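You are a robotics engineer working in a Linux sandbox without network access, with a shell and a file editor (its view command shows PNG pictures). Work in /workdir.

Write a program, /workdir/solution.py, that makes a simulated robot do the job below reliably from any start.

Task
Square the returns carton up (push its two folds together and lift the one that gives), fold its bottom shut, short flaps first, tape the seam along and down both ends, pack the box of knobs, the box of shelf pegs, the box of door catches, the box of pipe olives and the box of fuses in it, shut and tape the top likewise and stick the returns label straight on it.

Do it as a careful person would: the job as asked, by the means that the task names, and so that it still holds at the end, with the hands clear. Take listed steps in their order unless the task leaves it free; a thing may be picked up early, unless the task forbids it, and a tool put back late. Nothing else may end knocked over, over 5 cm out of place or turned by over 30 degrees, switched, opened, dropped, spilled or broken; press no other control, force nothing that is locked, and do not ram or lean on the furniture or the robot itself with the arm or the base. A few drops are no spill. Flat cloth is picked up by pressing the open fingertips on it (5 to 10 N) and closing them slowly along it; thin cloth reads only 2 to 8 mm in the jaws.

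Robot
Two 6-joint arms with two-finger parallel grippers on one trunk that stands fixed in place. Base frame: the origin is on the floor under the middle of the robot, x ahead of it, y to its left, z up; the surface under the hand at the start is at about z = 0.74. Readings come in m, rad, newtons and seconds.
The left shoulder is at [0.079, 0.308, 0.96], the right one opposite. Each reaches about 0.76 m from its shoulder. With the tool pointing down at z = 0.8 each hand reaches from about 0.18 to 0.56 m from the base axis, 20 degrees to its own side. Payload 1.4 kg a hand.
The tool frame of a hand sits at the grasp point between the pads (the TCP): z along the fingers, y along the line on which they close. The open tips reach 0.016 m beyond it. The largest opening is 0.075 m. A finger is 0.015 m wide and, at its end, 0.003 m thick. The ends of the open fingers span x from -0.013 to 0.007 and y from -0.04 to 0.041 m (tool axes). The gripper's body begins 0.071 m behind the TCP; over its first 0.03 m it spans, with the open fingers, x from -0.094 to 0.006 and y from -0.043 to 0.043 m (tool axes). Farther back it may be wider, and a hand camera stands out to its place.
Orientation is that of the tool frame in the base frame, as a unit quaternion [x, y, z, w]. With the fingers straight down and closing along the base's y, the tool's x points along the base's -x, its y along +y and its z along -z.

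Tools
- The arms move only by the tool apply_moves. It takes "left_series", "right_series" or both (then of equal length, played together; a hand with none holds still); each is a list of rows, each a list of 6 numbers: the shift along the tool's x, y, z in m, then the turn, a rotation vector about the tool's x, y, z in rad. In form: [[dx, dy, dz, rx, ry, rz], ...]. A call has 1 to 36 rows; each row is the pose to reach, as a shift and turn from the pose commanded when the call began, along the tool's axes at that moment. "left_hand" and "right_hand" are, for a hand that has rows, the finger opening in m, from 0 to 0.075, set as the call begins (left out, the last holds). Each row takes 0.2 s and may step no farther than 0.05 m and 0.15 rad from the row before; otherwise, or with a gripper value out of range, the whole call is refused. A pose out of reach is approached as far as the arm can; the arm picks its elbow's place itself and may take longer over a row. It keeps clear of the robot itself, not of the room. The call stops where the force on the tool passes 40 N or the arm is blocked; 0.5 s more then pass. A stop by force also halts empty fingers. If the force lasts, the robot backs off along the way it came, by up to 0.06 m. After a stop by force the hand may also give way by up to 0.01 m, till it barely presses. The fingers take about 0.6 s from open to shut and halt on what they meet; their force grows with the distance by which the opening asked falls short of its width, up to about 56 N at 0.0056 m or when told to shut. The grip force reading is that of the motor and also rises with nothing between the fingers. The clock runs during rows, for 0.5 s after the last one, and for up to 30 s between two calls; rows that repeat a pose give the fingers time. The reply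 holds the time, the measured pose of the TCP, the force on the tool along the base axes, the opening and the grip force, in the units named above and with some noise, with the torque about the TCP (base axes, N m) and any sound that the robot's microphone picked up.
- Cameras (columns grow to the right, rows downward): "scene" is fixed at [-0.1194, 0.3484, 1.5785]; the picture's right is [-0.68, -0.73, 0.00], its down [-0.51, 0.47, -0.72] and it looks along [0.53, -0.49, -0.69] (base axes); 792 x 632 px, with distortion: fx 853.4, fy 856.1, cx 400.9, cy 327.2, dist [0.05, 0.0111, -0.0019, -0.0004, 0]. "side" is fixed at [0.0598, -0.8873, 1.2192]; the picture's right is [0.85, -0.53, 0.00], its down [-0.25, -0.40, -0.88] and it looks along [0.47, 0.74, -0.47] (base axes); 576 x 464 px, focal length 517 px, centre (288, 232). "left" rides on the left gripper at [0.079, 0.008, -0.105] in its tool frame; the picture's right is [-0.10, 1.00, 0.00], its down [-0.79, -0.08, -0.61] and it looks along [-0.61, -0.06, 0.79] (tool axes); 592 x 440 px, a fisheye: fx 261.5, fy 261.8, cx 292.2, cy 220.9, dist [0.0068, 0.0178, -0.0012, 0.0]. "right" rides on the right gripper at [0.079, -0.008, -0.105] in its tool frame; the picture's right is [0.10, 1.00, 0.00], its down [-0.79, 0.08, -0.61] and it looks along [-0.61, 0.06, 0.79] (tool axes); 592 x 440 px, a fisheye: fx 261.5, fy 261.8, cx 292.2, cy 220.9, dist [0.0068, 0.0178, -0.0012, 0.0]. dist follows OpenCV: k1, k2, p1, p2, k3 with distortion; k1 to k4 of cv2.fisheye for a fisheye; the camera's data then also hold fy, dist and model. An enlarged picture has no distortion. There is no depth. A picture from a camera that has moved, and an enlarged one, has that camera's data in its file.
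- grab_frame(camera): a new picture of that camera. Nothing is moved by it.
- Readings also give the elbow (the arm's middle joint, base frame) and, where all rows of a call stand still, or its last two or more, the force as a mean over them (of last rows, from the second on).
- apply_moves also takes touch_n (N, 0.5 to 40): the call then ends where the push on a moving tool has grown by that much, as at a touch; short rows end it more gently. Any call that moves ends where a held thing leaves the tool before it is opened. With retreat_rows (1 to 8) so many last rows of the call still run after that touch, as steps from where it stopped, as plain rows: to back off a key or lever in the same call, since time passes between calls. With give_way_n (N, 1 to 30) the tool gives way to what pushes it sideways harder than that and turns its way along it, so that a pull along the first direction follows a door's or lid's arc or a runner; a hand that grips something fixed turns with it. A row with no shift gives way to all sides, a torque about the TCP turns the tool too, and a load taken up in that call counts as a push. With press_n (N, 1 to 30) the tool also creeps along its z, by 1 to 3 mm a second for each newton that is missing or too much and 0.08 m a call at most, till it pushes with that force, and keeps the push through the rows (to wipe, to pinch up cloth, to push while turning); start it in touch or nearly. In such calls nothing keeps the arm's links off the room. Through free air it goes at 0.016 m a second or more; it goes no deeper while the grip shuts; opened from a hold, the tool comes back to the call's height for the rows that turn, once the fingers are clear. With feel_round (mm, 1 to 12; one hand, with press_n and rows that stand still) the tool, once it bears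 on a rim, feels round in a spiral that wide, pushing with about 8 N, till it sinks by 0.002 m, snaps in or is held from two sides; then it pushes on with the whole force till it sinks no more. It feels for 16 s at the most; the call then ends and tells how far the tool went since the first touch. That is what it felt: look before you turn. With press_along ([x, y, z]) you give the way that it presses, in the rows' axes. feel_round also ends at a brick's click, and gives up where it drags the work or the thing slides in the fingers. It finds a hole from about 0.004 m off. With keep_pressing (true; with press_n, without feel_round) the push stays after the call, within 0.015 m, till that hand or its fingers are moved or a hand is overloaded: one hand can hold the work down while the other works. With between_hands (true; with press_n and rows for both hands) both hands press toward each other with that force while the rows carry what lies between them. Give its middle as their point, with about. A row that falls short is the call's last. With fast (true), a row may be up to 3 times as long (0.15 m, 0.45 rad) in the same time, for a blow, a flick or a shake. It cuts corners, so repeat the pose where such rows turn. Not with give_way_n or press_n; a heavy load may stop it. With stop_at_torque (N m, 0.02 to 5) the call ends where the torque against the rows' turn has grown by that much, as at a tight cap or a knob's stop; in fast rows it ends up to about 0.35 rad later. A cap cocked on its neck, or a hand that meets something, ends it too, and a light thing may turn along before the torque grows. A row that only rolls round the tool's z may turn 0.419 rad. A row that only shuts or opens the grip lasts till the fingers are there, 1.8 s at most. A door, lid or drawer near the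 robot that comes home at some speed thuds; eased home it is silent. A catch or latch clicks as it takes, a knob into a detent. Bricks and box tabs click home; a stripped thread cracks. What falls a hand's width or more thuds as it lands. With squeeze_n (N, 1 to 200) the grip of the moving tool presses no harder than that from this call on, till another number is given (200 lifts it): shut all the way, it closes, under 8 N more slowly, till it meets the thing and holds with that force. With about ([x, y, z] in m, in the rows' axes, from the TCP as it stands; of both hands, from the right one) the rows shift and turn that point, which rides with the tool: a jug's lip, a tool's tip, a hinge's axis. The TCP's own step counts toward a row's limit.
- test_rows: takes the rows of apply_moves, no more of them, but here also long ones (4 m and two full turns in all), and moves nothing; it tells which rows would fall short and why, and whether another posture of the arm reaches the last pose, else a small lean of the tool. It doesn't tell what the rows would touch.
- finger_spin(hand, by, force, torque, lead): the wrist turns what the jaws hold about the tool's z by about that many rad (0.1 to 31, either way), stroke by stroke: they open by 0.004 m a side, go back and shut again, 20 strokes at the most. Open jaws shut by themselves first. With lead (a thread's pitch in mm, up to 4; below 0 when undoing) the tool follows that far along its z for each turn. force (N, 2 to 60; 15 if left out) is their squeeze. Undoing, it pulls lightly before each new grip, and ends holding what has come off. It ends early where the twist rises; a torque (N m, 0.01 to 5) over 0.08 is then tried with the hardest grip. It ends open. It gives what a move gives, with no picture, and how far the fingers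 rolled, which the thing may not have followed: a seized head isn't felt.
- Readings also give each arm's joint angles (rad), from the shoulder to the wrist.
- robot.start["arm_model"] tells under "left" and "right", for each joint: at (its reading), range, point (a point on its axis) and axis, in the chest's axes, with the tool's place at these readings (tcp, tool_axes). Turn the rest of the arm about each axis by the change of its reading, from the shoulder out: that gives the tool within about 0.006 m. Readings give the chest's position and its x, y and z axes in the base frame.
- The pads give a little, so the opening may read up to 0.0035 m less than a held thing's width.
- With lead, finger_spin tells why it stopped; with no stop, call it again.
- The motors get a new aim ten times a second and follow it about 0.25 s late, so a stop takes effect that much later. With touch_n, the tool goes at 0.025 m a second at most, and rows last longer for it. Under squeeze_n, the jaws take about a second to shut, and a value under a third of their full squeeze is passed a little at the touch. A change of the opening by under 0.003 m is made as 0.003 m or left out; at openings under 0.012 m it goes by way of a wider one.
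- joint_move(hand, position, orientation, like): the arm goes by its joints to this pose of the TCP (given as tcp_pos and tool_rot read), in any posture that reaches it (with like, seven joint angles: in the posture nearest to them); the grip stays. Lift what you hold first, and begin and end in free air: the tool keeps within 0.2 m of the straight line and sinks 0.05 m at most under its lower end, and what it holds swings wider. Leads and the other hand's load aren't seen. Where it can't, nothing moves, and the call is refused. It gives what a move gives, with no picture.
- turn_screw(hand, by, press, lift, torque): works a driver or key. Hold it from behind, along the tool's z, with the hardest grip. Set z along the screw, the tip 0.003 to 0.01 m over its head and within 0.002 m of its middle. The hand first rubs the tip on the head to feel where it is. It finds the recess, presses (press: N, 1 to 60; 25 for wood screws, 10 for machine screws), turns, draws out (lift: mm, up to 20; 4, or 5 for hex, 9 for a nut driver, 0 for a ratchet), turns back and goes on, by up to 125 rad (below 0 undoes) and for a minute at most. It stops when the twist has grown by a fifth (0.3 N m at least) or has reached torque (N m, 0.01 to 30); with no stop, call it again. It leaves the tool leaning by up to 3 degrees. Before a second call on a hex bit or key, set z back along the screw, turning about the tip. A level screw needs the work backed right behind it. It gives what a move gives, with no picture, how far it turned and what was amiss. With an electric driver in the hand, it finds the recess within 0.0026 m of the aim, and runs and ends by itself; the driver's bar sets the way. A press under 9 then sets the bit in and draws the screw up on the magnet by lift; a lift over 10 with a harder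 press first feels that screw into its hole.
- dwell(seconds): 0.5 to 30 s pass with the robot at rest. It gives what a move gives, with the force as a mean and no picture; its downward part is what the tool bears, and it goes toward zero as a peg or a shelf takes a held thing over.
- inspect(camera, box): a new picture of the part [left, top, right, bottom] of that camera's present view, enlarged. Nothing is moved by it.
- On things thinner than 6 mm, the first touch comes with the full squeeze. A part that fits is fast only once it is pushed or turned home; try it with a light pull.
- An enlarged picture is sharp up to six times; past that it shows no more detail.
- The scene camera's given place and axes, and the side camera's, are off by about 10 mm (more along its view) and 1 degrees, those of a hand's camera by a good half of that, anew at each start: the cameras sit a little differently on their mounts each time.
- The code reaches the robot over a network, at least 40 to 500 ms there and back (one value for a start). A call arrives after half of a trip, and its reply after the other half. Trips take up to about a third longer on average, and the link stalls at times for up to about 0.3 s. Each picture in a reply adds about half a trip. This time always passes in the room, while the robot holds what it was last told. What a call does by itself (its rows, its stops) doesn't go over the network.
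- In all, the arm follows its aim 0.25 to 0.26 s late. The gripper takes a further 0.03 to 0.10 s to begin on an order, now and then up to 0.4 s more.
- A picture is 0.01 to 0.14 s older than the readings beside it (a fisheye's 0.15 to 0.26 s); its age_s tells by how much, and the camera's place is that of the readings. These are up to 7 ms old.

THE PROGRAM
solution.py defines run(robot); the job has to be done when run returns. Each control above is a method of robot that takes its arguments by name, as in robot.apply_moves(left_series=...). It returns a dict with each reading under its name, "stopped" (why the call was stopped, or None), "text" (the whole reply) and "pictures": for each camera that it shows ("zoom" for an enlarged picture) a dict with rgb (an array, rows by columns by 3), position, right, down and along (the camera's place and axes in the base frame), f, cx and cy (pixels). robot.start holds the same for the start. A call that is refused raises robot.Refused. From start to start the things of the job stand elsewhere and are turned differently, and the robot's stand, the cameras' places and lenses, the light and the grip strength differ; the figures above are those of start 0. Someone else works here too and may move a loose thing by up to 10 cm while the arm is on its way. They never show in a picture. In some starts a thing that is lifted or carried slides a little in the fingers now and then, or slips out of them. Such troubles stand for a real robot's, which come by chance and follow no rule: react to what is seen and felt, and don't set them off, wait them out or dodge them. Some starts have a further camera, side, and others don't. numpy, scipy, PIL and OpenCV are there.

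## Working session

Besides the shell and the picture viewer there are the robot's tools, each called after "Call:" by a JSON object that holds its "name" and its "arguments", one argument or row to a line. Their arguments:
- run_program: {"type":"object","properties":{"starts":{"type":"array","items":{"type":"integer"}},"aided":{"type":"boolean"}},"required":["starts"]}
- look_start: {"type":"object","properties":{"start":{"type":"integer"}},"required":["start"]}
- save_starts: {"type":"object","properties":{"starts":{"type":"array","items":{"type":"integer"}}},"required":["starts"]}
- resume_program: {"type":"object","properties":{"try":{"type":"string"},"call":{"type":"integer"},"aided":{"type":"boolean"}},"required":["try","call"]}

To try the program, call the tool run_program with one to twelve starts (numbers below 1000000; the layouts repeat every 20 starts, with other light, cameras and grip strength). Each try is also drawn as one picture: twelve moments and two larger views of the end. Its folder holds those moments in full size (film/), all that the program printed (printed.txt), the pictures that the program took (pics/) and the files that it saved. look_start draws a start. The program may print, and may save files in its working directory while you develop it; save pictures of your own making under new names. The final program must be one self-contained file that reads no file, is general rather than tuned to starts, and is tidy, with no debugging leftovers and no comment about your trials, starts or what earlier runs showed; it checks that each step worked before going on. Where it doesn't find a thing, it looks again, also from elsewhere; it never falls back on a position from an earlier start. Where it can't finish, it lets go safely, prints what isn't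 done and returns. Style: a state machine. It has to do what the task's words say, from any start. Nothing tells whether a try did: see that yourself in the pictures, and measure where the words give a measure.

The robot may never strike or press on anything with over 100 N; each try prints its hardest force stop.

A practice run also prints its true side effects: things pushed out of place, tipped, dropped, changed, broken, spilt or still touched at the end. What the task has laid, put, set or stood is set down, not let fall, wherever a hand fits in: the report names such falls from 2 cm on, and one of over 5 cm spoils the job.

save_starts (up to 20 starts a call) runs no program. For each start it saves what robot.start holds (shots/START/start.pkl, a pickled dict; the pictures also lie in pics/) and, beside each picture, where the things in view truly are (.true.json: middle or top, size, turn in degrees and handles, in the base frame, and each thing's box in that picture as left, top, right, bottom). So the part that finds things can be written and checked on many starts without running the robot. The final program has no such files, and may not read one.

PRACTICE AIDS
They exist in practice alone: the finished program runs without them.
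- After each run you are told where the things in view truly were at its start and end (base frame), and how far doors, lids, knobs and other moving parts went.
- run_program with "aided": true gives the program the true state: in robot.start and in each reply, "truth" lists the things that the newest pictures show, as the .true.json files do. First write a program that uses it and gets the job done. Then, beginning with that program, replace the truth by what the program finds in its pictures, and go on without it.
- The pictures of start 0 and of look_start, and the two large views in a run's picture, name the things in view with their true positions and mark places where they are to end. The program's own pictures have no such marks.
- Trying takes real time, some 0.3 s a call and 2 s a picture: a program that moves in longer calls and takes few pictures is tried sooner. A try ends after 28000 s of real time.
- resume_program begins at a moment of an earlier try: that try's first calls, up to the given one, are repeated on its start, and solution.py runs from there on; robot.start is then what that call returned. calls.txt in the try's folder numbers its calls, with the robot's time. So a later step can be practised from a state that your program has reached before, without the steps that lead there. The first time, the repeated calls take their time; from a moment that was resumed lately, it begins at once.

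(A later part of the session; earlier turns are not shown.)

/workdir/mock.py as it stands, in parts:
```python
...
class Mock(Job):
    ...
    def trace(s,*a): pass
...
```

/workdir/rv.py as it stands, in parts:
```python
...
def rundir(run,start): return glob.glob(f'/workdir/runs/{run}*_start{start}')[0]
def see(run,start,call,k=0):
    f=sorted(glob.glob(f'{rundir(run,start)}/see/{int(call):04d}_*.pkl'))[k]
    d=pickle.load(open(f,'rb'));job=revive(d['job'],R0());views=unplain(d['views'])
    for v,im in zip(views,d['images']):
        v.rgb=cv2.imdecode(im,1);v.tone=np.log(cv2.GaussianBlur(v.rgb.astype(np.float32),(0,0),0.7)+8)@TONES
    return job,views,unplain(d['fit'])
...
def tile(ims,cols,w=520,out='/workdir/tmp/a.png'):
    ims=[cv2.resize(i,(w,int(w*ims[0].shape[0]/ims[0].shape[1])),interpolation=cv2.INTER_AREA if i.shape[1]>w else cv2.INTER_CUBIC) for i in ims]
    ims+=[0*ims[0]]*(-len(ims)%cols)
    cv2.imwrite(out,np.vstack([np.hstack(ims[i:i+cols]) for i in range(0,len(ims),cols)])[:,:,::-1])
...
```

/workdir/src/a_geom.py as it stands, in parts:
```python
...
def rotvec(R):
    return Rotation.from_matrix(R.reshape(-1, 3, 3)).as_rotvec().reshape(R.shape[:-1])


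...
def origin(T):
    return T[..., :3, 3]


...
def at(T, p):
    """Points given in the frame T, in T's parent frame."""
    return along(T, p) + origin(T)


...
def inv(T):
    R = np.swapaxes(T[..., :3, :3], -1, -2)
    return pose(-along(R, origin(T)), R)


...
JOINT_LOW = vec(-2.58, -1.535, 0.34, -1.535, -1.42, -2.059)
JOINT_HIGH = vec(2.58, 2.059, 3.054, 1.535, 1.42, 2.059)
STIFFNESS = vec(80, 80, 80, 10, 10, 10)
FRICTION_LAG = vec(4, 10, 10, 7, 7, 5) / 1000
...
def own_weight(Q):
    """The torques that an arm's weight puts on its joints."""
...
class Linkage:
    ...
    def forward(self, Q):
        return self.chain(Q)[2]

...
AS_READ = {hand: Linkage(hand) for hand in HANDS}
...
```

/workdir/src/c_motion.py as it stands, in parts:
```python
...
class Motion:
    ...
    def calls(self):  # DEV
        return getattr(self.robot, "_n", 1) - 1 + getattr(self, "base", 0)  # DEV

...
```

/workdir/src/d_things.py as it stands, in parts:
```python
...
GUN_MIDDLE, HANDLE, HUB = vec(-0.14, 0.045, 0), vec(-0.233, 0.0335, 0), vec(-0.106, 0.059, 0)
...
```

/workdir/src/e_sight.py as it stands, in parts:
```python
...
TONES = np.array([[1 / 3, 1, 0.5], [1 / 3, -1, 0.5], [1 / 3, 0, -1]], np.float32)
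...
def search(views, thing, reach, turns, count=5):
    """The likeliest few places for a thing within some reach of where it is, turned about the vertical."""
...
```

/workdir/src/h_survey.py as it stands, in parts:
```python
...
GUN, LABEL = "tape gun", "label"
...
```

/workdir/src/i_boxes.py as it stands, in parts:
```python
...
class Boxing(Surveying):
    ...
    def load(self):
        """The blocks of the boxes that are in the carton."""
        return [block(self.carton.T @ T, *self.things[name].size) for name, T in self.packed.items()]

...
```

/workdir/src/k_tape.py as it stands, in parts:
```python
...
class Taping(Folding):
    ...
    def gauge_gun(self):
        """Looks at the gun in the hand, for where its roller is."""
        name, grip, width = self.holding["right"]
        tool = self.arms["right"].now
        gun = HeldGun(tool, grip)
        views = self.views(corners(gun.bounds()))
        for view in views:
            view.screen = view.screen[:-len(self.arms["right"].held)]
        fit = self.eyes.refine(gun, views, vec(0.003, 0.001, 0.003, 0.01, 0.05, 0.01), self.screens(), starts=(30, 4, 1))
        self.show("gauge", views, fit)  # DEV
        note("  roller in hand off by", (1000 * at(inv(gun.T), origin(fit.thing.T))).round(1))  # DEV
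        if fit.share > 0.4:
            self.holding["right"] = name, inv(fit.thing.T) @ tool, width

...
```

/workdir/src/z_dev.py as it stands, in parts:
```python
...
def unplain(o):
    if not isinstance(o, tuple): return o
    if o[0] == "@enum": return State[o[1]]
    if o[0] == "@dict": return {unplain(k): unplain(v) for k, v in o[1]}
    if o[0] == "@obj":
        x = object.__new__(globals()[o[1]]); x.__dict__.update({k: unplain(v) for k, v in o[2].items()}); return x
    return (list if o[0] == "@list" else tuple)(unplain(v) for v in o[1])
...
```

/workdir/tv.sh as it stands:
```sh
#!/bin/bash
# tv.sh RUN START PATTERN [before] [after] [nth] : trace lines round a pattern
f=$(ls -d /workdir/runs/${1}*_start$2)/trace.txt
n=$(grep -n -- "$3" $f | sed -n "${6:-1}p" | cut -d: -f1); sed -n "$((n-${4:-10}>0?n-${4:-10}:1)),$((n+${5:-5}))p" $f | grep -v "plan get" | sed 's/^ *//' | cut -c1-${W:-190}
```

```bash
cd /workdir && for s in 13 27; do awk '/=== BOTTOM_TAPE/{f=1} /=== TURN/{f=0} f' runs/058_start$s/trace.txt | grep -A22 "roller \[ *-1[01][0-9]" | tail -n +4 | grep -v "^--" | head -24 | sed "s/'rip', //g; s/^ *//" | cut -c1-150; echo; done; awk '/=== TOP_TAPE/{f=1} f' runs/058_start27/trace.txt | grep -A22 "roller \[ *-1[01][0-9]" | tail -n +6 | head -18 | sed "s/'rip', //g; s/^ *//" | cut -c1-150
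```

```text
see watch [319] sc+si+le share 0.83 n 495 0.82/0.86/0.81 p [ 0.386 -0.145  0.878] wall [ 0.313 -0.193  0.878] yaw -55.5 up 1.00 corner 89 flaps [90, 8
[320] t=421.1 r p=[219,96,1045] e=[1,0,3] a=1 F=[0,1,-3] w=22/53
[321] t=422.1 r p=[218,96,1041] e=[0,0,-1] a=1 F=[-1,-1,-3] w=22/53
[322] t=423.1 r p=[226,87,1041] e=[-1,4,-1] a=2 F=[-2,4,-3] w=22/53
roller [-137.    3.   35.] ['rip']
[323] t=424.5 r p=[220,94,1036] e=[-3,5,-6] a=3 F=[-3,4,-4] w=22/53 | heard: rip
[324] t=426.6 r p=[220,89,996] e=[-2,0,-6] a=1 F=[-4,4,-2] w=22/53
roller [-139.   -2.   -6.] ['rip']
roller [-139.   -2.   -6.] []
[325] t=428.2 r p=[244,51,1030] e=[1,-9,-6] a=4 F=[-1,3,-5] w=22/53
roller [-122.   -7.    2.] []
[326] t=430.1 r p=[266,27,1060] e=[-5,8,6] a=3 F=[-5,7,-2] w=22/53 | heard: snap
[327] t=433.1 r p=[241,67,1141] e=[0,3,-3] a=1 F=[1,-3,-6] w=22/54
[328] t=435.3 l p=[430,-81,998] e=[-1,1,-4] a=0 F=[2,0,-1] w=0
[329] t=439.1 l p=[373,63,1033] e=[0,-1,-2] a=0 F=[2,0,0] w=0
plan lay the gun down: 1.0124 (136 of 136)
[330] t=441.9 l p=[276,125,1056] e=[-2,1,-1] a=0 F=[1,1,2] w=0
[331] t=447.3 r p=[493,-559,1166] e=[0,0,0] a=0 F=[-1,2,-8] w=22/53
[332] t=450.1 r p=[472,-647,821] e=[-6,2,0] a=1 F=[-1,2,-3] w=22/52
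[333] t=451.3 r p=[483,-643,780] e=[-3,1,1] a=1 F=[0,0,-3] w=22/54
[334] t=452.4 r p=[483,-642,768] e=[-3,2,-1] a=1 F=[-2,2,-4] w=22/53

roller [-115.    1.   63.] ['rip']
[289] t=447.8 r p=[265,51,1088] e=[-1,-1,2] a=0 F=[1,3,-3] w=22/58
see watch [291] sc+le share 0.81 n 491 0.80/0.83 p [ 0.397 -0.151  0.877] wall [ 0.325 -0.199  0.878] yaw -55.3 up 1.00 corner 89 flaps [90, 88, 90, 9
[292] t=451.4 r p=[232,96,1047] e=[-2,1,7] a=2 F=[0,0,-3] w=22/56
[293] t=452.5 r p=[234,95,1037] e=[0,0,-3] a=0 F=[0,0,-4] w=22/57
[294] t=453.7 r p=[233,96,1038] e=[0,0,-3] a=0 F=[-1,1,-4] w=22/57
[295] t=454.9 r p=[240,88,1038] e=[-2,5,-3] a=1 F=[-2,3,-4] w=22/57
roller [-137.    3.   35.] ['rip']
[296] t=456.5 r p=[239,91,1036] e=[1,2,-5] a=1 F=[-2,2,-6] w=22/57 | heard: rip
[297] t=458.6 r p=[237,90,1000] e=[-1,2,-1] a=1 F=[-3,5,-3] w=22/58 | heard: rip
roller [-140.    1.   -2.] ['rip']
roller [-140.    1.   -2.] []
[298] t=460.5 r p=[258,61,1033] e=[1,1,-2] a=1 F=[-1,6,-4] w=22/57
roller [-139.    0.   -1.] []
[299] t=462.3 r p=[275,36,1056] e=[-3,3,2] a=1 F=[-5,7,-2] w=22/57 | heard: snap
[300] t=465.3 r p=[258,68,1141] e=[1,4,-3] a=0 F=[0,-2,-7] w=22/57
[301] t=467.6 l p=[445,-95,1009] e=[2,-5,7] a=2 F=[-4,2,0] w=0
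[302] t=470.7 l p=[404,66,1012] e=[3,-3,-7] a=1 F=[0,0,0] w=0
plan lay the gun down: 1.0122 (47 of 47)
[303] t=476.1 r p=[592,-483,962] e=[0,0,0] a=0 F=[1,-1,-3] w=22/57
[304] t=478.6 r p=[482,-670,814] e=[-1,-3,-1] a=1 F=[1,-1,-4] w=22/57
[305] t=480.0 r p=[492,-665,774] e=[0,-2,1] a=1 F=[2,-3,-4] w=22/57
[306] t=481.2 r p=[495,-665,770] e=[3,-2,7] a=1 F=[0,-1,-1] w=22/57

see watch [679] sc+le share 0.88 n 374 0.93/0.80 p [ 0.453 -0.144  0.793] wall [ 0.384 -0.196  0.794] yaw -54.3 up 1.00 corner 91 flaps [89, 88, 90, 9
[680] t=1087.0 r p=[292,91,978] e=[0,1,9] a=2 F=[-1,0,-4] w=22/57
[681] t=1088.1 r p=[291,91,967] e=[0,1,-2] a=0 F=[0,1,-4] w=22/56
[682] t=1089.3 r p=[301,80,965] e=[0,2,-4] a=1 F=[0,2,-4] w=22/57
roller [-133.    2.   35.] ['rip']
[683] t=1090.8 r p=[301,81,966] e=[2,1,-4] a=1 F=[-2,2,-5] w=22/57 | heard: rip
[684] t=1093.0 r p=[298,81,927] e=[0,2,-2] a=0 F=[-3,5,-2] w=22/57 | heard: rip
roller [-135.    1.   -2.] ['rip']
roller [-135.    1.   -2.] []
[685] t=1094.6 r p=[312,59,948] e=[-1,-1,-4] a=1 F=[-2,5,-6] w=22/57 | heard: snap, rip, snap, rip
[686] t=1097.9 r p=[312,66,1055] e=[1,1,-6] a=0 F=[0,0,-6] w=22/57 | heard: snap
[687] t=1100.3 l p=[466,-41,906] e=[2,-5,-10] a=1 F=[-1,0,0] w=0
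[688] t=1102.6 l p=[487,32,972] e=[2,-5,-8] a=1 F=[2,-1,-1] w=0
plan lay the gun down: 1.0121 (69 of 69)
[689] t=1107.8 l p=[433,130,980] e=[5,-4,-8] a=1 F=[3,0,0] w=0
[690] t=1112.8 r p=[595,-474,913] e=[0,0,0] a=0 F=[-2,1,-4] w=22/57
[691] t=1115.3 r p=[480,-671,815] e=[-3,-4,1] a=1 F=[-2,3,-4] w=22/57
[692] t=1116.7 r p=[489,-663,771] e=[-3,0,-2] a=1 F=[-2,3,-3] w=22/57
```

```bash
cd /workdir && ls runs/058_start27/pics | tail -3; for s in 13 27; do grep -B2 -E "^  tape " runs/058_start$s/trace.txt | grep -oE "^ *\[[0-9]+\]" | tr -d ' \n'; echo; done; grep -E "^(31[0-8]|69[7-9]|70[0-5]) " runs/058_start27/calls.txt | tr '\n' ';'; ls runs/058_start27/pics | wc -l; grep -c -E "grab_frame|inspect" runs/058_start27/calls.txt
```

```text
813_right.png
814_scene.json
814_scene.png
[343][345][347]
[313][315][317][700][702][704]
310 485.0 s grab_frame;311 485.4 s inspect;312 485.9 s grab_frame;313 489.6 s apply_moves;314 489.8 s grab_frame;315 493.9 s apply_moves;316 494.1 s grab_frame;317 496.0 s apply_moves;318 496.3 s grab_frame;697 1121.7 s grab_frame;698 1122.1 s inspect;699 1122.5 s grab_frame;700 1126.4 s apply_moves;701 1126.7 s grab_frame;702 1131.4 s apply_moves;703 1131.7 s grab_frame;704 1133.6 s apply_moves;705 1133.9 s grab_frame;518
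255
```

```bash
cd /workdir && cat >> rv.py <<'EOF'
def pic(run,start,call):
    d=rundir(run,start);calls=[int(l.split()[0]) for l in open(d+'/calls.txt') if 'grab_frame' in l or 'inspect' in l]
    fs=sorted(glob.glob(d+'/pics/*.png'),key=lambda f:int(os.path.basename(f).split('_')[0]))[-len(calls):]
    return cv2.imread(fs[calls.index(call)])[:,:,::-1].copy()
EOF
./py -c "
from rv import *
tile([pic('058',27,c) for c in (314,316,318,701,703,705)]+[pic('058',13,c) for c in (344,346,348)],3,500)"
```

```text
(no output)
```

View /workdir/tmp/a.png

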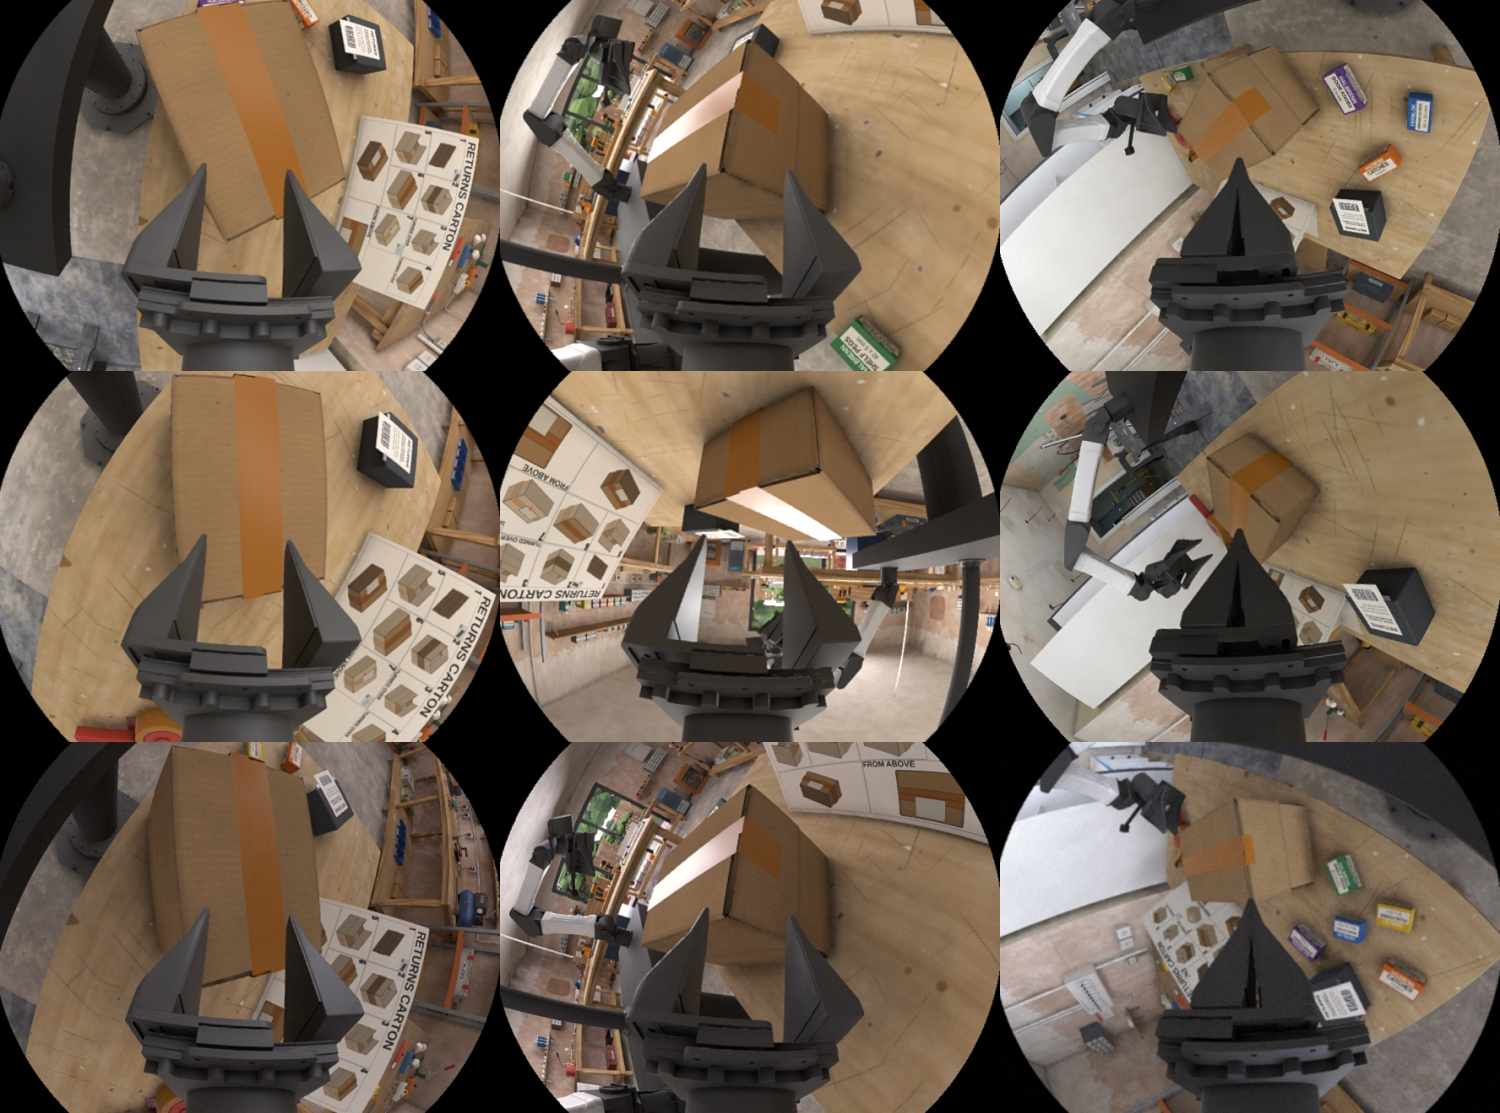

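```bash
cd /workdir && cat > tmp/q.py <<'EOF'
from rv import *
for s,c0,c1 in((13,319,None),(27,291,None),(27,679,None)):
    j,v,f=see('058',s,c0);grip=j.holding['right'][1]
    L=[l for l in open(rundir('058',s)+'/trace.txt')]
    i=[k for k,l in enumerate(L) if f'see watch [{c0}]' in l][0]
    k=[k for k in range(i,len(L)) if 'see confirm' in L[k]][0]
    c=int(re.search(r'\[(\d+)\]',L[k]).group(1));j2,v2,f2=see('058',s,c)
    exp=j2.things[GUN].T
    print(s,'seen gun in frame of expected:',(1000*at(inv(exp),origin(f2.T))).round(1),(1000*(at(inv(exp)@f2.T,HANDLE)-HANDLE)).round(1),L[k-3].strip()[:70])
im=pic('058',13,344);t=np.log(cv2.GaussianBlur(im.astype(np.float32),(0,0),1.5)+8)@TONES
for y in (20,60,100,140,180,220,260):
    print(y,[t[y,x].round(2).tolist() for x in (255,int(297+y*0.06),352)])
EOF
./py tmp/q.py; sed -n 1,19p src/e_sight.py | grep -n TONES; ./tv.sh 058 13 "see watch \[319\]" 0 0 | cut -c1-10; grep "see watch \[319\]\|see watch \[342\]" runs/058_start13/trace.txt | cut -c1-330
```

```text
13 seen gun in frame of expected: [-3.7 -2.7 -1.7] [-3.5 -1.4 -2.5] [334] t=452.4 r p=[483,-642,768] e=[-3,2,-1] a=1 F=[-2,2,-4] w=22/53
27 seen gun in frame of expected: [ 4.1 -6.2 -0.4] [ 4.1 -6.  -0.7] [306] t=481.2 r p=[495,-665,770] e=[3,-2,7] a=1 F=[0,-1,-1] w=22/57
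27 seen gun in frame of expected: [-3.4 -4.7  0.1] [-3.3 -4.6  0. ] [693] t=1117.9 r p=[492,-664,766] e=[0,-1,4] a=1 F=[-3,4,-2] w=22/57
20 [[4.53000020980835, 0.23999999463558197, 0.4099999964237213], [4.139999866485596, 0.38999998569488525, 0.800000011920929], [5.119999885559082, 0.07000000029802322, 0.07000000029802322]]
60 [[4.559999942779541, 0.25, 0.41999998688697815], [4.579999923706055, 0.36000001430511475, 0.5299999713897705], [4.539999961853027, 0.25, 0.4099999964237213]]
100 [[4.519999980926514, 0.25, 0.4300000071525574], [4.460000038146973, 0.4099999964237213, 0.699999988079071], [4.510000228881836, 0.25, 0.4300000071525574]]
140 [[4.570000171661377, 0.25, 0.41999998688697815], [4.369999885559082, 0.4300000071525574, 0.8399999737739563], [4.519999980926514, 0.25, 0.4300000071525574]]
180 [[4.550000190734863, 0.25, 0.4300000071525574], [4.320000171661377, 0.4399999976158142, 0.8999999761581421], [4.489999771118164, 0.25, 0.4300000071525574]]
220 [[4.519999980926514, 0.25, 0.4099999964237213], [4.289999961853027, 0.44999998807907104, 0.9200000166893005], [4.550000190734863, 0.029999999329447746, -0.019999999552965164]]
260 [[4.5, 0.23999999463558197, 0.4099999964237213], [4.28000020980835, 0.44999998807907104, 0.9700000286102295], [3.5799999237060547, 0.1599999964237213, 0.20000000298023224]]
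6:TONES = np.array([[1 / 3, 1, 0.5], [1 / 3, -1, 0.5], [1 / 3, 0, -1]], np.float32)
see watch 
  see watch [319] sc+si+le share 0.83 n 495 0.82/0.86/0.81 p [ 0.386 -0.145  0.878] wall [ 0.313 -0.193  0.878] yaw -55.5 up 1.00 corner 89 flaps [90, 89, 90, 90] TRUE [0.322, -0.193, 0.876] yaw -55.0 tilt 90 bbf=90 bw=92 lbf=90 fbf=90 rbf=96 lw=88
  see watch [342] sc+si+le share 0.76 n 447 0.77/0.86/0.68 p [ 0.388 -0.15   0.878] wall [ 0.316 -0.2    0.878] yaw -53.6 up 1.00 corner 88 flaps [90, 90, 89, 89] TRUE [0.325, -0.199, 0.876] yaw -54.0 tilt 90 lw=88 lbf=90 bbf=90 fbf=90 bw=92 rbf=96
```

```bash
cd /workdir && for s in 13 27; do grep -A14 "roller in hand" runs/058_start$s/trace.txt | grep -v "see \|^--" | sed "s/'rip', //g; s/^ *//; s/ w=22.5.//; s/ r p=\[[-0-9,]*\]//; s/t=[0-9.]*//" | cut -c1-70 | tr '\n' ' ' | sed 's/roller in hand/\n&/g' | sed 's/ \[[^]]*rip.\]//g; s/  */ /g' | cut -c1-520; done; echo; W=170 ./tv.sh 058 27 "TROUBLE PACK" 9 2
```

```text
roller in hand off by [ 0.3 1.5 -5.6] [291] e=[-1,1,-4] a=1 F=[3,-2,-3] [292] e=[0,0,-4] a=1 F=[1,0,-4] [293] e=[0,0,1] a=0 F=[1,-1,-3] [294] e=[-1,1,2] a=1 F=[3,-2,-3] roller [131. -0. 2.] [] [295] e=[2,-3,2] a=2 F=[3,-4,-5] | heard: rip [296] e=[0,-1,1] a=1 F=[1,-3,-6] | heard: rip roller [133. -0. 40.] roller [133. -0. 40.] [297] e=[-1,1,4] a=1 F=[-2,0,-7] [298] e=[0,2,3] a=0 F=[4,-2,-2] [299] e=[-1,0,1] a=0 F=[1,0,-4] [300] e=[0,1,2] a=0 F=[3,-2,-2] 
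roller in hand off by [ 1.6 1.1 -3.9] [669] e=[-2,1,-6] a=1 F=[2,-1,-4] [670] e=[0,-1,0] a=0 F=[2,-1,-5] [671] e=[1,0,1] a=0 F=[2,-2,-4] roller [131. 1. 1.] ['snap'] [672] e=[2,-1,0] a=2 F=[3,-5,-3] | heard: rip [673] e=[3,-1,-4] a=1 F=[3,-3,-6] | heard: rip roller [137. 2. 35.] roller [137. 2. 35.] [674] e=[1,0,2] a=0 F=[3,-2,-4] [675] e=[0,1,0] a=0 F=[3,-1,-3] [676] e=[0,1,4] a=0 F=[0,-1,-3] roller [111. 2. 62.] [677] e=[-1,2,1] a=0 F=[0,-1,2] | heard: rip 
roller in hand off by [-0.6 1.6 -6.6] [744] e=[-2,0,-5] a=1 F=[2,-2,-5] [745] e=[-1,0,-1] a=1 F=[2,-1,-5] [746] e=[1,-1,0] a=1 F=[2,-1,-4] roller [132. 1. -0.] ['snap'] [747] e=[2,-1,0] a=2 F=[2,-4,-5] | heard: rip [748] e=[3,-1,-5] a=2 F=[4,-3,-6] | heard: rip roller [138. 1. 33.] roller [138. 1. 33.] [749] e=[1,0,0] a=1 F=[0,-1,-5] [750] e=[-2,1,-1] a=1 F=[3,-2,-2] [751] e=[-2,1,4] a=0 F=[2,0,-3] roller [110. -0. 62.] [752] e=[-2,2,0] a=0 F=[0,0,2] | heard: rip 
roller in hand off by [ 1.2 0.9 -2.2] [816] e=[-1,-1,-7] a=1 F=[2,-2,-3] [817] e=[-1,1,-2] a=0 F=[-1,0,-5] [818] e=[0,1,1] a=0 F=[0,-1,-5] [819] e=[1,-2,2] a=0 F=[3,-1,-5] roller [132. -1. 2.] ['snap'] [820] e=[1,-1,1] a=1 F=[2,-4,-4] | heard: rip [821] e=[1,-2,-1] a=1 F=[3,-3,-6] | heard: rip roller [137. 0. 37.] roller [137. 0. 37.] [822] e=[-1,0,2] a=0 F=[-1,0,-5] [823] e=[-2,1,0] a=1 F=[2,-1,-2] [824] e=[-2,1,3] a=0 F=[0,0,-2] roller [109. -2. 61.] 

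roller in hand off by [2.4 3.6 5.2] [267] e=[0,0,-4] a=1 F=[3,-2,-3] [268] e=[-1,1,0] a=0 F=[0,-1,-3] [269] e=[0,-2,1] a=1 F=[2,-1,-3] roller [133. -1. 0.] [] [270] e=[0,-1,4] a=1 F=[0,-3,-5] | heard: rip [271] e=[-5,1,-4] a=2 F=[1,-1,-6] | heard: rip roller [124. -6. 38.] roller [124. -6. 38.] [272] e=[-2,0,1] a=1 F=[-1,1,-6] [273] e=[-2,1,0] a=1 F=[2,-1,-2] [274] e=[-2,1,2] a=0 F=[2,-1,-2] roller [109. -0. 61.] [275] e=[-4,2,1] a=0 F=[-1,-1,3] | heard: rip 
roller in hand off by [2.3 3.5 1.5] [653] e=[-2,1,-7] a=1 F=[3,-3,-4] [654] e=[-1,0,-5] a=0 F=[0,0,-6] [655] e=[1,0,0] a=0 F=[-1,0,-6] [656] e=[2,-2,2] a=0 F=[4,-3,-4] roller [133. 1. 2.] ['snap'] [657] e=[0,1,4] a=1 F=[0,-4,-4] | heard: rip [658] e=[1,0,-3] a=0 F=[4,-4,-6] | heard: rip roller [134. 1. 37.] roller [134. 1. 37.] [659] e=[0,-1,1] a=0 F=[-2,1,-4] [660] e=[-1,0,3] a=0 F=[5,-1,-2] [661] e=[-1,-1,-1] a=0 F=[1,-1,-4] [662] e=[-1,0,4] a=0 F=[2,-1,-2] 

packing door catches -1 ()
shuttle door catches by left lean 15 skew 0 to [0.325 0.04  0.757] 120.0
[419] t=685.3 r p=[429,-162,971] e=[0,0,-1] a=0 F=[0,0,-1] w=52
[420] t=689.0 l p=[497,142,836] e=[5,-5,-5] a=1 F=[-3,1,0] w=66
see confirm door catches [422] sc+le share 0.98 n 53 1.00/0.80 p [0.497 0.14  0.757] yaw 139.1 TRUE [0.501, 0.134, 0.757] 139.0 0
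[423] t=691.1 l p=[498,138,807] e=[5,-5,-4] a=1 F=[-1,0,1] w=66
[424] t=692.2 l p=[488,143,796] e=[-6,0,-15] a=2 F=[2,-1,0] w=66
[425] t=693.6 l p=[486,142,755] e=[-11,2,-16] a=3 F=[-4,2,2] w=66
[426] t=695.0 l p=[488,144,803] e=[-5,0,-18] a=2 F=[2,-2,-1] w=66
!!! TROUBLE PACK the left hand doesn't get down round the door catches
[427] t=696.0 l p=[486,144,793] e=[-2,0,-10] a=1 F=[-1,1,0] w=66 r p=[430,-162,973] e=[0,0,1] a=0 F=[-2,-1,0] w=52
[428] t=697.3 l p=[486,144,793] e=[-2,0,-10] a=1 F=[-2,0,1] w=66 r p=[430,-163,973] e=[0,0,1] a=0 F=[-1,0,-1] w=52
```

```bash
cd /workdir && cat > tmp/q.py <<'EOF'
from rv import *
D={}
for run,s in(('058',13),('058',27),('053',10)):
    for f in sorted(glob.glob(rundir(run,s)+'/see/*.pkl')):
        j=unplain(pickle.load(open(f,'rb'))['job'])
        for h,a in j.arms.items():
            if np.abs(a.wrench).max()==0 and a.weight==0 and not a.trim.any():
                D.setdefault((s,h),{})[tuple(a.meant.round(4))]=(a.meant,a.sent-a.readings,a.trend,a.meant-a.joints)
for k,d in D.items():
    Q,dev,tr,left=map(np.array,zip(*d.values()));W=own_weight(Q)
    out=[]
    for i in range(6):
        m=np.abs(tr[:,i])>0.9
        A=np.column_stack([tr[m,i],W[m,i]/STIFFNESS[i],np.ones(m.sum())]);c=np.linalg.lstsq(A,dev[m,i],rcond=None)[0]
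        A2=A[:,[0,2]];c2=np.linalg.lstsq(A2,dev[m,i],rcond=None)[0]
        out.append(f"L{1000*c2[0]:.0f} b{1000*c2[1]:.0f} rms {1000*left[m,i].std():.1f}>{1000*(dev[m,i]-A2@c2).std():.1f}>{1000*(dev[m,i]-A@c).std():.1f}")
    print(k,len(Q),' | '.join(out))
pickle.dump(D,open('tmp/fr.pkl','wb'))
EOF
./py tmp/q.py
```

```text
(13, 'left') 59 L3 b0 rms 3.1>2.8>2.8 | L12 b2 rms 5.8>4.9>4.8 | L9 b-5 rms 7.7>7.1>7.0 | L8 b1 rms 7.4>6.6>6.6 | L8 b-0 rms 4.5>3.6>3.6 | L7 b1 rms 5.5>4.2>4.2
(13, 'right') 58 L4 b-1 rms 3.0>2.8>2.8 | L12 b-0 rms 7.5>6.3>6.3 | L9 b-1 rms 10.2>9.4>9.4 | L4 b-1 rms 9.0>7.6>7.6 | L7 b-1 rms 3.7>3.0>2.9 | L6 b-1 rms 6.6>5.5>5.5
(27, 'left') 60 L6 b-2 rms 8.7>7.7>7.7 | L9 b-16 rms 16.3>15.0>15.0 | L9 b5 rms 16.7>15.4>14.7 | L6 b9 rms 16.8>15.6>14.1 | L10 b-10 rms 11.4>10.0>9.2 | L5 b-4 rms 6.4>5.9>5.9
(27, 'right') 58 L3 b-0 rms 3.3>3.0>3.0 | L12 b1 rms 6.0>4.9>4.9 | L10 b-4 rms 10.5>9.6>9.6 | L6 b2 rms 7.7>7.0>7.0 | L7 b0 rms 3.2>2.9>2.9 | L8 b-1 rms 5.7>3.9>3.9
(10, 'left') 41 L5 b0 rms 3.4>2.7>2.7 | L12 b-7 rms 11.7>10.4>10.2 | L10 b-3 rms 12.6>11.6>11.5 | L9 b5 rms 12.1>11.2>11.1 | L8 b-2 rms 5.0>4.2>4.2 | L7 b-4 rms 6.2>5.1>5.1
(10, 'right') 43 L4 b-1 rms 2.6>2.4>2.4 | L15 b1 rms 13.5>11.4>10.6 | L14 b-6 rms 20.6>18.6>18.6 | L9 b3 rms 12.5>10.8>10.8 | L9 b-0 rms 5.4>4.2>4.1 | L7 b1 rms 5.1>3.6>3.6
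```

```bash
cd /workdir && cat > tmp/q.py <<'EOF'
from rv import *
D=pickle.load(open('tmp/fr.pkl','rb'))
for k in ((27,'left'),(13,'left')):
    Q,dev,tr,left=map(np.array,zip(*D[k].values()));W=own_weight(Q)
    for i in (1,2,3):
        for sg in (1,-1):
            m=tr[:,i]*sg>0.9
            print(k,i,sg,' '.join(f"{1000*d:.0f}" for d in dev[m,i]))
EOF
./py tmp/q.py
```

```text
(27, 'left') 1 1 3 8 12 17 12 20 5 23 9 -21 -28 -18 -30 -17 -15 -1 -12 -22 -25 -16 -20 -24 -3 -22 -17 -17
(27, 'left') 1 -1 -9 -18 -15 -8 -10 -10 -1 -9 -6 -6 -17 -14 -14 -21 -30 -35 -37 -22 -39 -11 -30 -44 -41 -36 -25 -27 -44 -46 -37 -41 -45 -44
(27, 'left') 2 1 -1 16 8 6 1 2 7 5 8 9 4 5 13 11 15 52 18 16 30 -10 -12 11 12 -1 34 14 5 24 17 10 18 23 66 22 26 29
(27, 'left') 2 -1 -1 -5 -19 -13 -23 -14 -4 -16 -29 -20 -8 -19 -1 16 13 -25 -15 4 16 38 5 10 1
(27, 'left') 3 1 -2 12 6 13 9 9 6 11 13 13 20 22 3 4 27 27 34 32 44 13 21 6 42 12 0 25 30 0 10 21 -22 12 33
(27, 'left') 3 -1 -15 -1 -12 -8 -9 1 -20 -15 -22 -1 21 -4 53 18 38 -12 0 10 21 17 2 -2 9
(13, 'left') 1 1 8 11 15 18 18 12 15 15 10 6 23 22 13 13 13 17 15 17 9 19 19 9 23 15 4 7 9 22 8
(13, 'left') 1 -1 -13 -7 -10 -21 -6 -8 -10 -9 -3 -13 -11 -4 -2 -8 -13 -7 1 -12 -7 -4 -11 -14 -7 -12 -14 -14 -5 -13 -10
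(13, 'left') 2 1 8 4 6 3 -1 5 3 -11 14 5 7 7 -7 1 8 7 4 -1 4 9 2 13 9 -6 1 8 8 1 7 8
(13, 'left') 2 -1 -6 -4 -14 -14 -1 -11 -2 -19 -15 -29 -28 -5 -11 -15 -7 -14 -19 -6 -13 -25 -27 -27 -17 -12 -0 -14 -29 -12
(13, 'left') 3 1 -2 9 5 -4 6 3 10 3 23 11 18 20 11 5 9 12 1 9 15 -0 5 4 14 22 17 14 6 4 15 -2 14 18 8
(13, 'left') 3 -1 -7 -7 -9 -8 -10 -5 -9 -6 1 -18 -0 -6 -8 -13 -21 -8 4 -18 -15 -9 -2 -3 2 -4 -11
```

```bash
cd /workdir && W=210 ./tv.sh 058 27 "TROUBLE BOTTOM_TAPE" 9 34 | grep -v "plan " | cut -c1-175
```

```text
see confirm tape gun [220] sc+ri share 0.89 n 159 0.92/0.81 p [ 0.564 -0.63   0.769] yaw 15.4 TRUE [0.561, -0.63, 0.769] 15.0 0
[221] t=346.5 r p=[502,-660,808] e=[-1,-1,2] a=0 F=[-2,2,1] w=54
[222] t=347.7 r p=[505,-659,801] e=[2,0,-4] a=0 F=[-3,3,1] w=54
[223] t=348.9 r p=[503,-660,796] e=[0,-1,-9] a=1 F=[2,-2,-1] w=54
[224] t=350.2 r p=[516,-653,764] e=[2,3,-3] a=0 F=[-2,2,0] w=54
[225] t=351.4 r p=[516,-660,770] e=[3,-4,3] a=1 F=[3,-1,-1] w=54
[226] t=352.6 r p=[516,-658,767] e=[2,-2,0] a=1 F=[2,-3,0] w=54
[227] t=354.1 r p=[515,-657,765] e=[2,-1,-2] a=0 F=[3,-2,0] w=22/57
[228] t=355.9 r p=[474,-668,801] e=[17,-5,22] a=5 F=[1,0,0] w=0 | stopped: stopped in row 6 (right hand): the held thing left the tool; the commanded pose is now the measured 
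!!! TROUBLE BOTTOM_TAPE stopped in row 6 (right hand): the held thing left the tool
[229] t=356.8 l p=[424,-15,995] e=[0,0,-3] a=0 F=[0,-1,1] w=0 r p=[482,-667,810] e=[9,1,8] a=3 F=[2,-3,-1] w=0
[230] t=358.2 l p=[424,-15,995] e=[0,0,-3] a=0 F=[0,0,0] w=0
see find tape gun [233] sc+le+ri share 0.78 n 151 0.74/0.94/- p [ 0.547 -0.628  0.767] yaw 21.4 TRUE [0.542, -0.63, 0.769] 21.0 0
[234] t=363.6 l p=[423,-19,994] e=[1,0,-8] a=1 F=[1,0,0] w=0 r p=[337,-257,1012] e=[1,-1,-1] a=0 F=[2,-1,0] w=0
see watch [237] sc+le+ri share 0.95 n 554 0.93/0.97/0.98 p [ 0.398 -0.151  0.877] wall [ 0.326 -0.2    0.877] yaw -54.9 up 1.00 corner 89 flaps [84, 52, 90, 53] TRUE [0.329, -
=== BOTTOM_TAPE call 237 t=363.6 real 865
see watch [240] sc+le+ri share 0.93 n 566 0.92/0.95/0.95 p [ 0.398 -0.151  0.877] wall [ 0.326 -0.2    0.877] yaw -54.9 up 1.00 corner 89 flaps [81, 52, 91, 53] TRUE [0.329, -
[241] t=371.3 r p=[490,-663,838] e=[-2,-1,2] a=0 F=[-3,5,0] w=54
see confirm tape gun [243] sc+ri share 0.89 n 149 0.90/0.85 p [ 0.546 -0.63   0.769] yaw 21.1 TRUE [0.542, -0.63, 0.769] 21.0 0
[244] t=373.4 r p=[494,-664,810] e=[-2,-2,4] a=1 F=[-1,2,0] w=54
[245] t=374.6 r p=[495,-661,804] e=[-1,0,-2] a=0 F=[0,1,1] w=54
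[246] t=375.7 r p=[496,-661,802] e=[-1,0,-4] a=1 F=[0,-1,0] w=54
[247] t=377.2 r p=[503,-658,764] e=[-1,0,-3] a=0 F=[-2,1,0] w=54
[248] t=378.4 r p=[503,-658,764] e=[-1,1,-3] a=0 F=[1,0,0] w=54
[249] t=379.5 r p=[503,-658,763] e=[0,0,-4] a=0 F=[1,-1,0] w=54
[250] t=381.3 r p=[504,-658,762] e=[0,0,-5] a=0 F=[2,-3,0] w=22/57
[251] t=382.7 r p=[494,-661,807] e=[0,1,-9] a=1 F=[2,-2,-6] w=22/57
taping [105] [30] 0.017 0.024 [-0.077  0.     0.067] [ 0.42  0.   -0.91] 0.016 [-0.028  0.076  0.059] [ 0.52 -0.74 -0.42]
[252] t=388.9 r p=[551,-425,1029] e=[0,0,0] a=0 F=[4,-3,-3] w=22/57
[253] t=391.0 r p=[548,-356,1048] e=[3,0,-4] a=1 F=[2,-2,-2] w=22/57
[254] t=393.4 l p=[355,-93,1027] e=[1,-4,-2] a=1 F=[-1,3,0] w=75
see watch [256] sc+le share 0.93 n 402 0.92/0.94 p [ 0.398 -0.151  0.876] wall [ 0.327 -0.2    0.876] yaw -55.0 up 1.00 corner 89 flaps [79, 51, 91, 51] TRUE [0.329, -0.202, 0
[257] t=395.5 l p=[355,-91,1002] e=[1,-3,-11] a=1 F=[3,-4,2] w=75
[258] t=396.7 l p=[353,-86,1016] e=[-1,2,3] a=1 F=[0,0,0] w=75
[259] t=397.9 l p=[353,-86,1016] e=[-2,2,3] a=1 F=[1,-1,0] w=75
[260] t=401.4 l p=[350,-83,946] e=[-5,5,3] a=1 F=[1,-1,17] w=74
[261] t=403.2 l p=[348,-83,945] e=[-6,5,2] a=1 F=[-1,1,12] w=31
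see gauge [264] sc+le+ri share 0.85 n 175 0.89/0.79/- p [ 0.542 -0.357  0.995] yaw 130.7
roller in hand off by [2.4 3.6 5.2]
see watch [266] sc+le share 0.97 n 407 0.99/0.96 p [ 0.4   -0.149  0.877] wall [ 0.328 -0.198  0.877] yaw -54.9 up 1.00 corner 89 flaps [90, 90, 90, 90] TRUE [0.33, -0.201, 0.
[267] t=407.1 r p=[535,-334,1050] e=[0,0,-4] a=1 F=[3,-2,-3] w=22/56
[268] t=408.2 r p=[535,-333,1054] e=[-1,1,0] a=0 F=[0,-1,-3] w=22/57
[269] t=409.6 r p=[525,-321,1055] e=[0,-2,1] a=1 F=[2,-1,-3] w=22/57
```

```bash
cd /workdir && awk '/=== BOTTOM_TAPE call 237/{f=1} /=== PACK/{f=0} f' runs/058_start27/trace.txt | grep -E "^ *\[[0-9]+\] t=[0-9.]+ l " | sed 's/^ *//; s/ r p=.*//' | tail -n +6 | head -12; ./py -c "
from rv import *
for c in (266,281,291,312):
    try: j,v,f=see('058',27,c)
    except Exception as e: print(c,e);continue
    a=j.arms['left'];print(c,'sent',a.sent.round(3),'read',a.readings.round(3),'trim',a.trim.round(3),np.round(a.angles,3))
print(JOINT_LOW,JOINT_HIGH)
"; ls runs/058_start27/ | head -50 | tr '\n' ' '; ls runs/058_start27/see | grep -E "^02[6-9].*pkl" | tr '\n' ' '
```

```text
[261] t=403.2 l p=[348,-83,945] e=[-6,5,2] a=1 F=[-1,1,12] w=31
[278] t=426.9 l p=[348,-82,1007] e=[-1,2,7] a=1 F=[-2,3,-3] w=30
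[279] t=431.2 l p=[447,-86,967] e=[1,-4,-3] a=1 F=[0,0,0] w=0
[282] t=434.8 l p=[445,-89,947] e=[-1,-7,12] a=4 F=[3,2,17] w=0
[301] t=467.6 l p=[445,-95,1009] e=[2,-5,7] a=2 F=[-4,2,0] w=0
[302] t=470.7 l p=[404,66,1012] e=[3,-3,-7] a=1 F=[0,0,0] w=0
[317] t=496.0 l p=[275,102,1084] e=[4,-1,-4] a=1 F=[2,-1,0] w=0
[319] t=500.5 l p=[280,-34,845] e=[1,-1,-6] a=1 F=[0,1,-1] w=0
[323] t=503.1 l p=[294,-54,847] e=[3,-5,-3] a=1 F=[0,2,1] w=0
[324] t=504.3 l p=[291,-49,840] e=[1,0,-11] a=1 F=[1,-1,-1] w=0
[325] t=505.4 l p=[290,-48,848] e=[-1,1,-2] a=1 F=[2,-1,0] w=0
[326] t=506.6 l p=[293,-54,847] e=[-3,3,-3] a=1 F=[-1,2,0] w=0
266 sent [-0.925  0.683  1.224  1.017  0.033  0.056] read [-0.922  0.613  1.167  0.925  0.054  0.066] trim [-0.002 -0.023 -0.002  0.019 -0.016 -0.008] [ 0.922  0.613  0.     1.168  0.925  1.517 -0.066]
281 sent [-0.464  1.05   0.833  0.982  1.163 -1.299] read [-0.473  1.071  0.782  1.004  1.162 -1.285] trim [0. 0. 0. 0. 0. 0.] [0.473 1.072 0.    0.784 1.004 0.407 1.285]
291 sent [-0.484  1.165  0.972  0.906  0.935 -1.269] read [-0.48   1.098  0.86   0.895  1.195 -1.288] trim [0. 0. 0. 0. 0. 0.] [0.48  1.098 0.    0.862 0.892 0.375 1.29 ]
312 sent [-0.268  0.473  1.305  1.105  0.968  0.141] read [-0.273  0.508  1.287  1.106  0.985  0.152] trim [0. 0. 0. 0. 0. 0.] [ 0.274  0.508  0.     1.286  1.108  0.586 -0.152]
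[-2.58  -1.535  0.34  -1.535 -1.42  -2.059] [2.58  2.059 3.054 1.535 1.42  2.059]
calls.txt cp_0000_SURVEY.pkl cp_0034_CLEAR.pkl cp_0087_SQUARE.pkl cp_0108_STAND.pkl cp_0125_BOTTOM_SHORT.pkl cp_0173_BOTTOM_LONG.pkl cp_0214_BOTTOM_TAPE.pkl cp_0237_BOTTOM_TAPE.pkl cp_0318_TURN.pkl cp_0342_TURN.pkl cp_0361_PACK.pkl cp_0396_PACK.pkl cp_0418_PACK.pkl cp_0433_PACK.pkl cp_0473_PACK.pkl cp_0512_PACK.pkl cp_0534_PACK.pkl cp_0534_TOP_SHORT.pkl cp_0582_TOP_LONG.pkl cp_0623_TOP_TAPE.pkl cp_0705_STOW.pkl cp_0721_LABEL.pkl cp_0758_DONE.pkl film film.png pics printed.txt see solution.py trace.txt 0264_094_gauge.pkl 0266_096_watch.pkl 0281_098_watch.pkl 0291_100_watch.pkl 
```

```bash
cd /workdir && cat > tmp/q.py <<'EOF'
from rv import *
for run,s,h in(('058',27,'left'),):
    seen=set()
    for f in sorted(glob.glob(rundir(run,s)+'/see/*.pkl')):
        j=unplain(pickle.load(open(f,'rb'))['job']);a=j.arms[h]
        if np.abs(a.wrench).max()==0 and a.weight==0 and not a.trim.any() and tuple(a.meant) not in seen:
            seen.add(tuple(a.meant))
            A,B=AS_READ[h].forward(a.sent),AS_READ[h].forward(a.readings+FRICTION_LAG*a.trend)
            d=inv(A)@B
            print(os.path.basename(f)[1:4],(1000*(origin(B)-origin(A))).round().astype(int),(1000*rotvec(B[:3,:3]@A[:3,:3].T)).round().astype(int),end=' ; ')
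EOF
./py tmp/q.py | sed 's/\[ */[/g; s/  */ /g' | cut -c1-2400; awk '/=== BOTTOM_LONG/{f=1} /=== BOTTOM_TAPE/{f=0} f' runs/058_start27/trace.txt | grep -E "^ *\[" | sed 's/^ *//; s/ r p=.*//' | grep " l p" | tail -14
```

```text
001 [0 0 0] [0 0 0] ; 004 [0 -2 -1] [5 3 -3] ; 009 [0 0 -1] [6 7 -3] ; 014 [-2 0 -3] [6 3 1] ; 018 [0 0 -2] [3 2 -4] ; 022 [0 1 -3] [3 3 -3] ; 026 [-1 -1 -2] [3 3 2] ; 034 [-2 0 -1] [4 5 -2] ; 037 [0 2 -1] [0 -1 -2] ; 050 [-1 1 -1] [0 5 -2] ; 054 [0 3 -2] [7 7 2] ; 091 [-3 0 0] [-1 0 -3] ; 108 [1 1 -1] [0 -1 -1] ; 113 [1 2 0] [-3 -3 0] ; 125 [0 1 1] [-5 -1 -1] ; 153 [-1 0 -1] [-2 3 -2] ; 173 [0 0 -5] [12 6 4] ; 177 [-1 2 2] [0 1 -1] ; 185 [-1 -1 -1] [-2 2 -3] ; 189 [-2 0 -3] [4 3 -4] ; 197 [0 0 -1] [-2 -5 0] ; 201 [-1 0 1] [0 -6 4] ; 214 [1 0 -4] [1 9 -1] ; 233 [0 0 -3] [2 6 -2] ; 237 [1 0 -8] [6 15 -6] ; 256 [0 -4 -2] [-14 2 -11] ; 281 [1 -3 -4] [-7 -2 -10] ; 310 [3 -2 -6] [-8 0 -12] ; 322 [1 -1 -6] [-2 9 -7] ; 335 [4 -3 -6] [-11 6 -16] ; 342 [4 -2 -4] [-13 -2 -6] ; 347 [0 -2 -5] [-2 7 -14] ; 360 [2 -3 -6] [-6 4 -12] ; 377 [2 0 -3] [-12 8 -12] ; 389 [4 -1 -7] [-2 10 -12] ; 422 [5 -5 -5] [-6 -4 -10] ; 433 [4 -3 -6] [-1 3 -5] ; 436 [2 -3 -7] [-8 0 -7] ; 451 [3 -4 -6] [-6 9 -11] ; 455 [4 -1 -5] [-1 7 -10] ; 467 [2 -1 -5] [-5 4 -10] ; 476 [3 -3 -7] [-12 -5 -5] ; 489 [3 -3 -5] [-2 7 -13] ; 493 [3 -2 -6] [-4 -1 -13] ; 505 [3 -3 -6] [-3 0 -8] ; 562 [1 -3 -4] [-7 13 -15] ; 582 [4 -3 -6] [-2 4 -7] ; 586 [3 -4 -3] [-7 0 -11] ; 594 [2 -4 -7] [-5 11 -10] ; 598 [1 -1 -7] [-2 7 -15] ; 606 [1 -2 -7] [0 6 -10] ; 610 [4 -5 -3] [-8 -4 -6] ; 623 [3 -4 -7] [-7 11 -14] ; 643 [3 -5 -1] [-16 -7 -11] ; 669 [1 -4 -1] [-2 3 -8] ; 697 [5 -3 -8] [-9 4 -12] ; 708 [4 -4 -8] [-4 8 -14] ; 727 [2 -5 -6] [-10 7 -14] ; 739 [2 -4 -3] [-11 0 -12] ; 757 [4 -4 -6] [-11 3 -9] ; 
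[192] t=310.4 l p=[325,-79,967] e=[0,0,1] a=2 F=[-1,-1,5] w=3/36
[193] t=312.6 l p=[300,-97,992] e=[1,0,-2] a=0 F=[0,0,-1] w=50
[194] t=313.9 l p=[277,-59,1001] e=[0,-1,0] a=0 F=[0,-3,0] w=50
[198] t=320.4 l p=[469,-55,1023] e=[-1,1,1] a=0 F=[-4,1,-2] w=0
[202] t=323.2 l p=[460,-93,999] e=[-3,1,0] a=0 F=[-3,1,-1] w=0
[203] t=324.7 l p=[434,-111,983] e=[-5,-1,-1] a=2 F=[3,2,3] w=0
[204] t=326.1 l p=[424,-119,961] e=[1,3,6] a=1 F=[2,1,4] w=0
[205] t=327.4 l p=[422,-120,947] e=[1,3,11] a=1 F=[1,1,6] w=0
[206] t=328.5 l p=[421,-123,942] e=[1,1,6] a=0 F=[1,3,7] w=0
[207] t=329.5 l p=[421,-123,942] e=[1,1,5] a=0 F=[0,2,9] w=0
[208] t=331.7 l p=[421,-123,942] e=[1,1,5] a=0 F=[0,2,8] w=0
[209] t=333.9 l p=[453,-101,996] e=[0,0,1] a=0 F=[-4,2,-2] w=0
[210] t=335.0 l p=[456,-78,1041] e=[0,-1,3] a=0 F=[-3,1,-1] w=0
[211] t=337.1 l p=[425,-16,998] e=[1,0,-4] a=1 F=[3,-1,1] w=0
```

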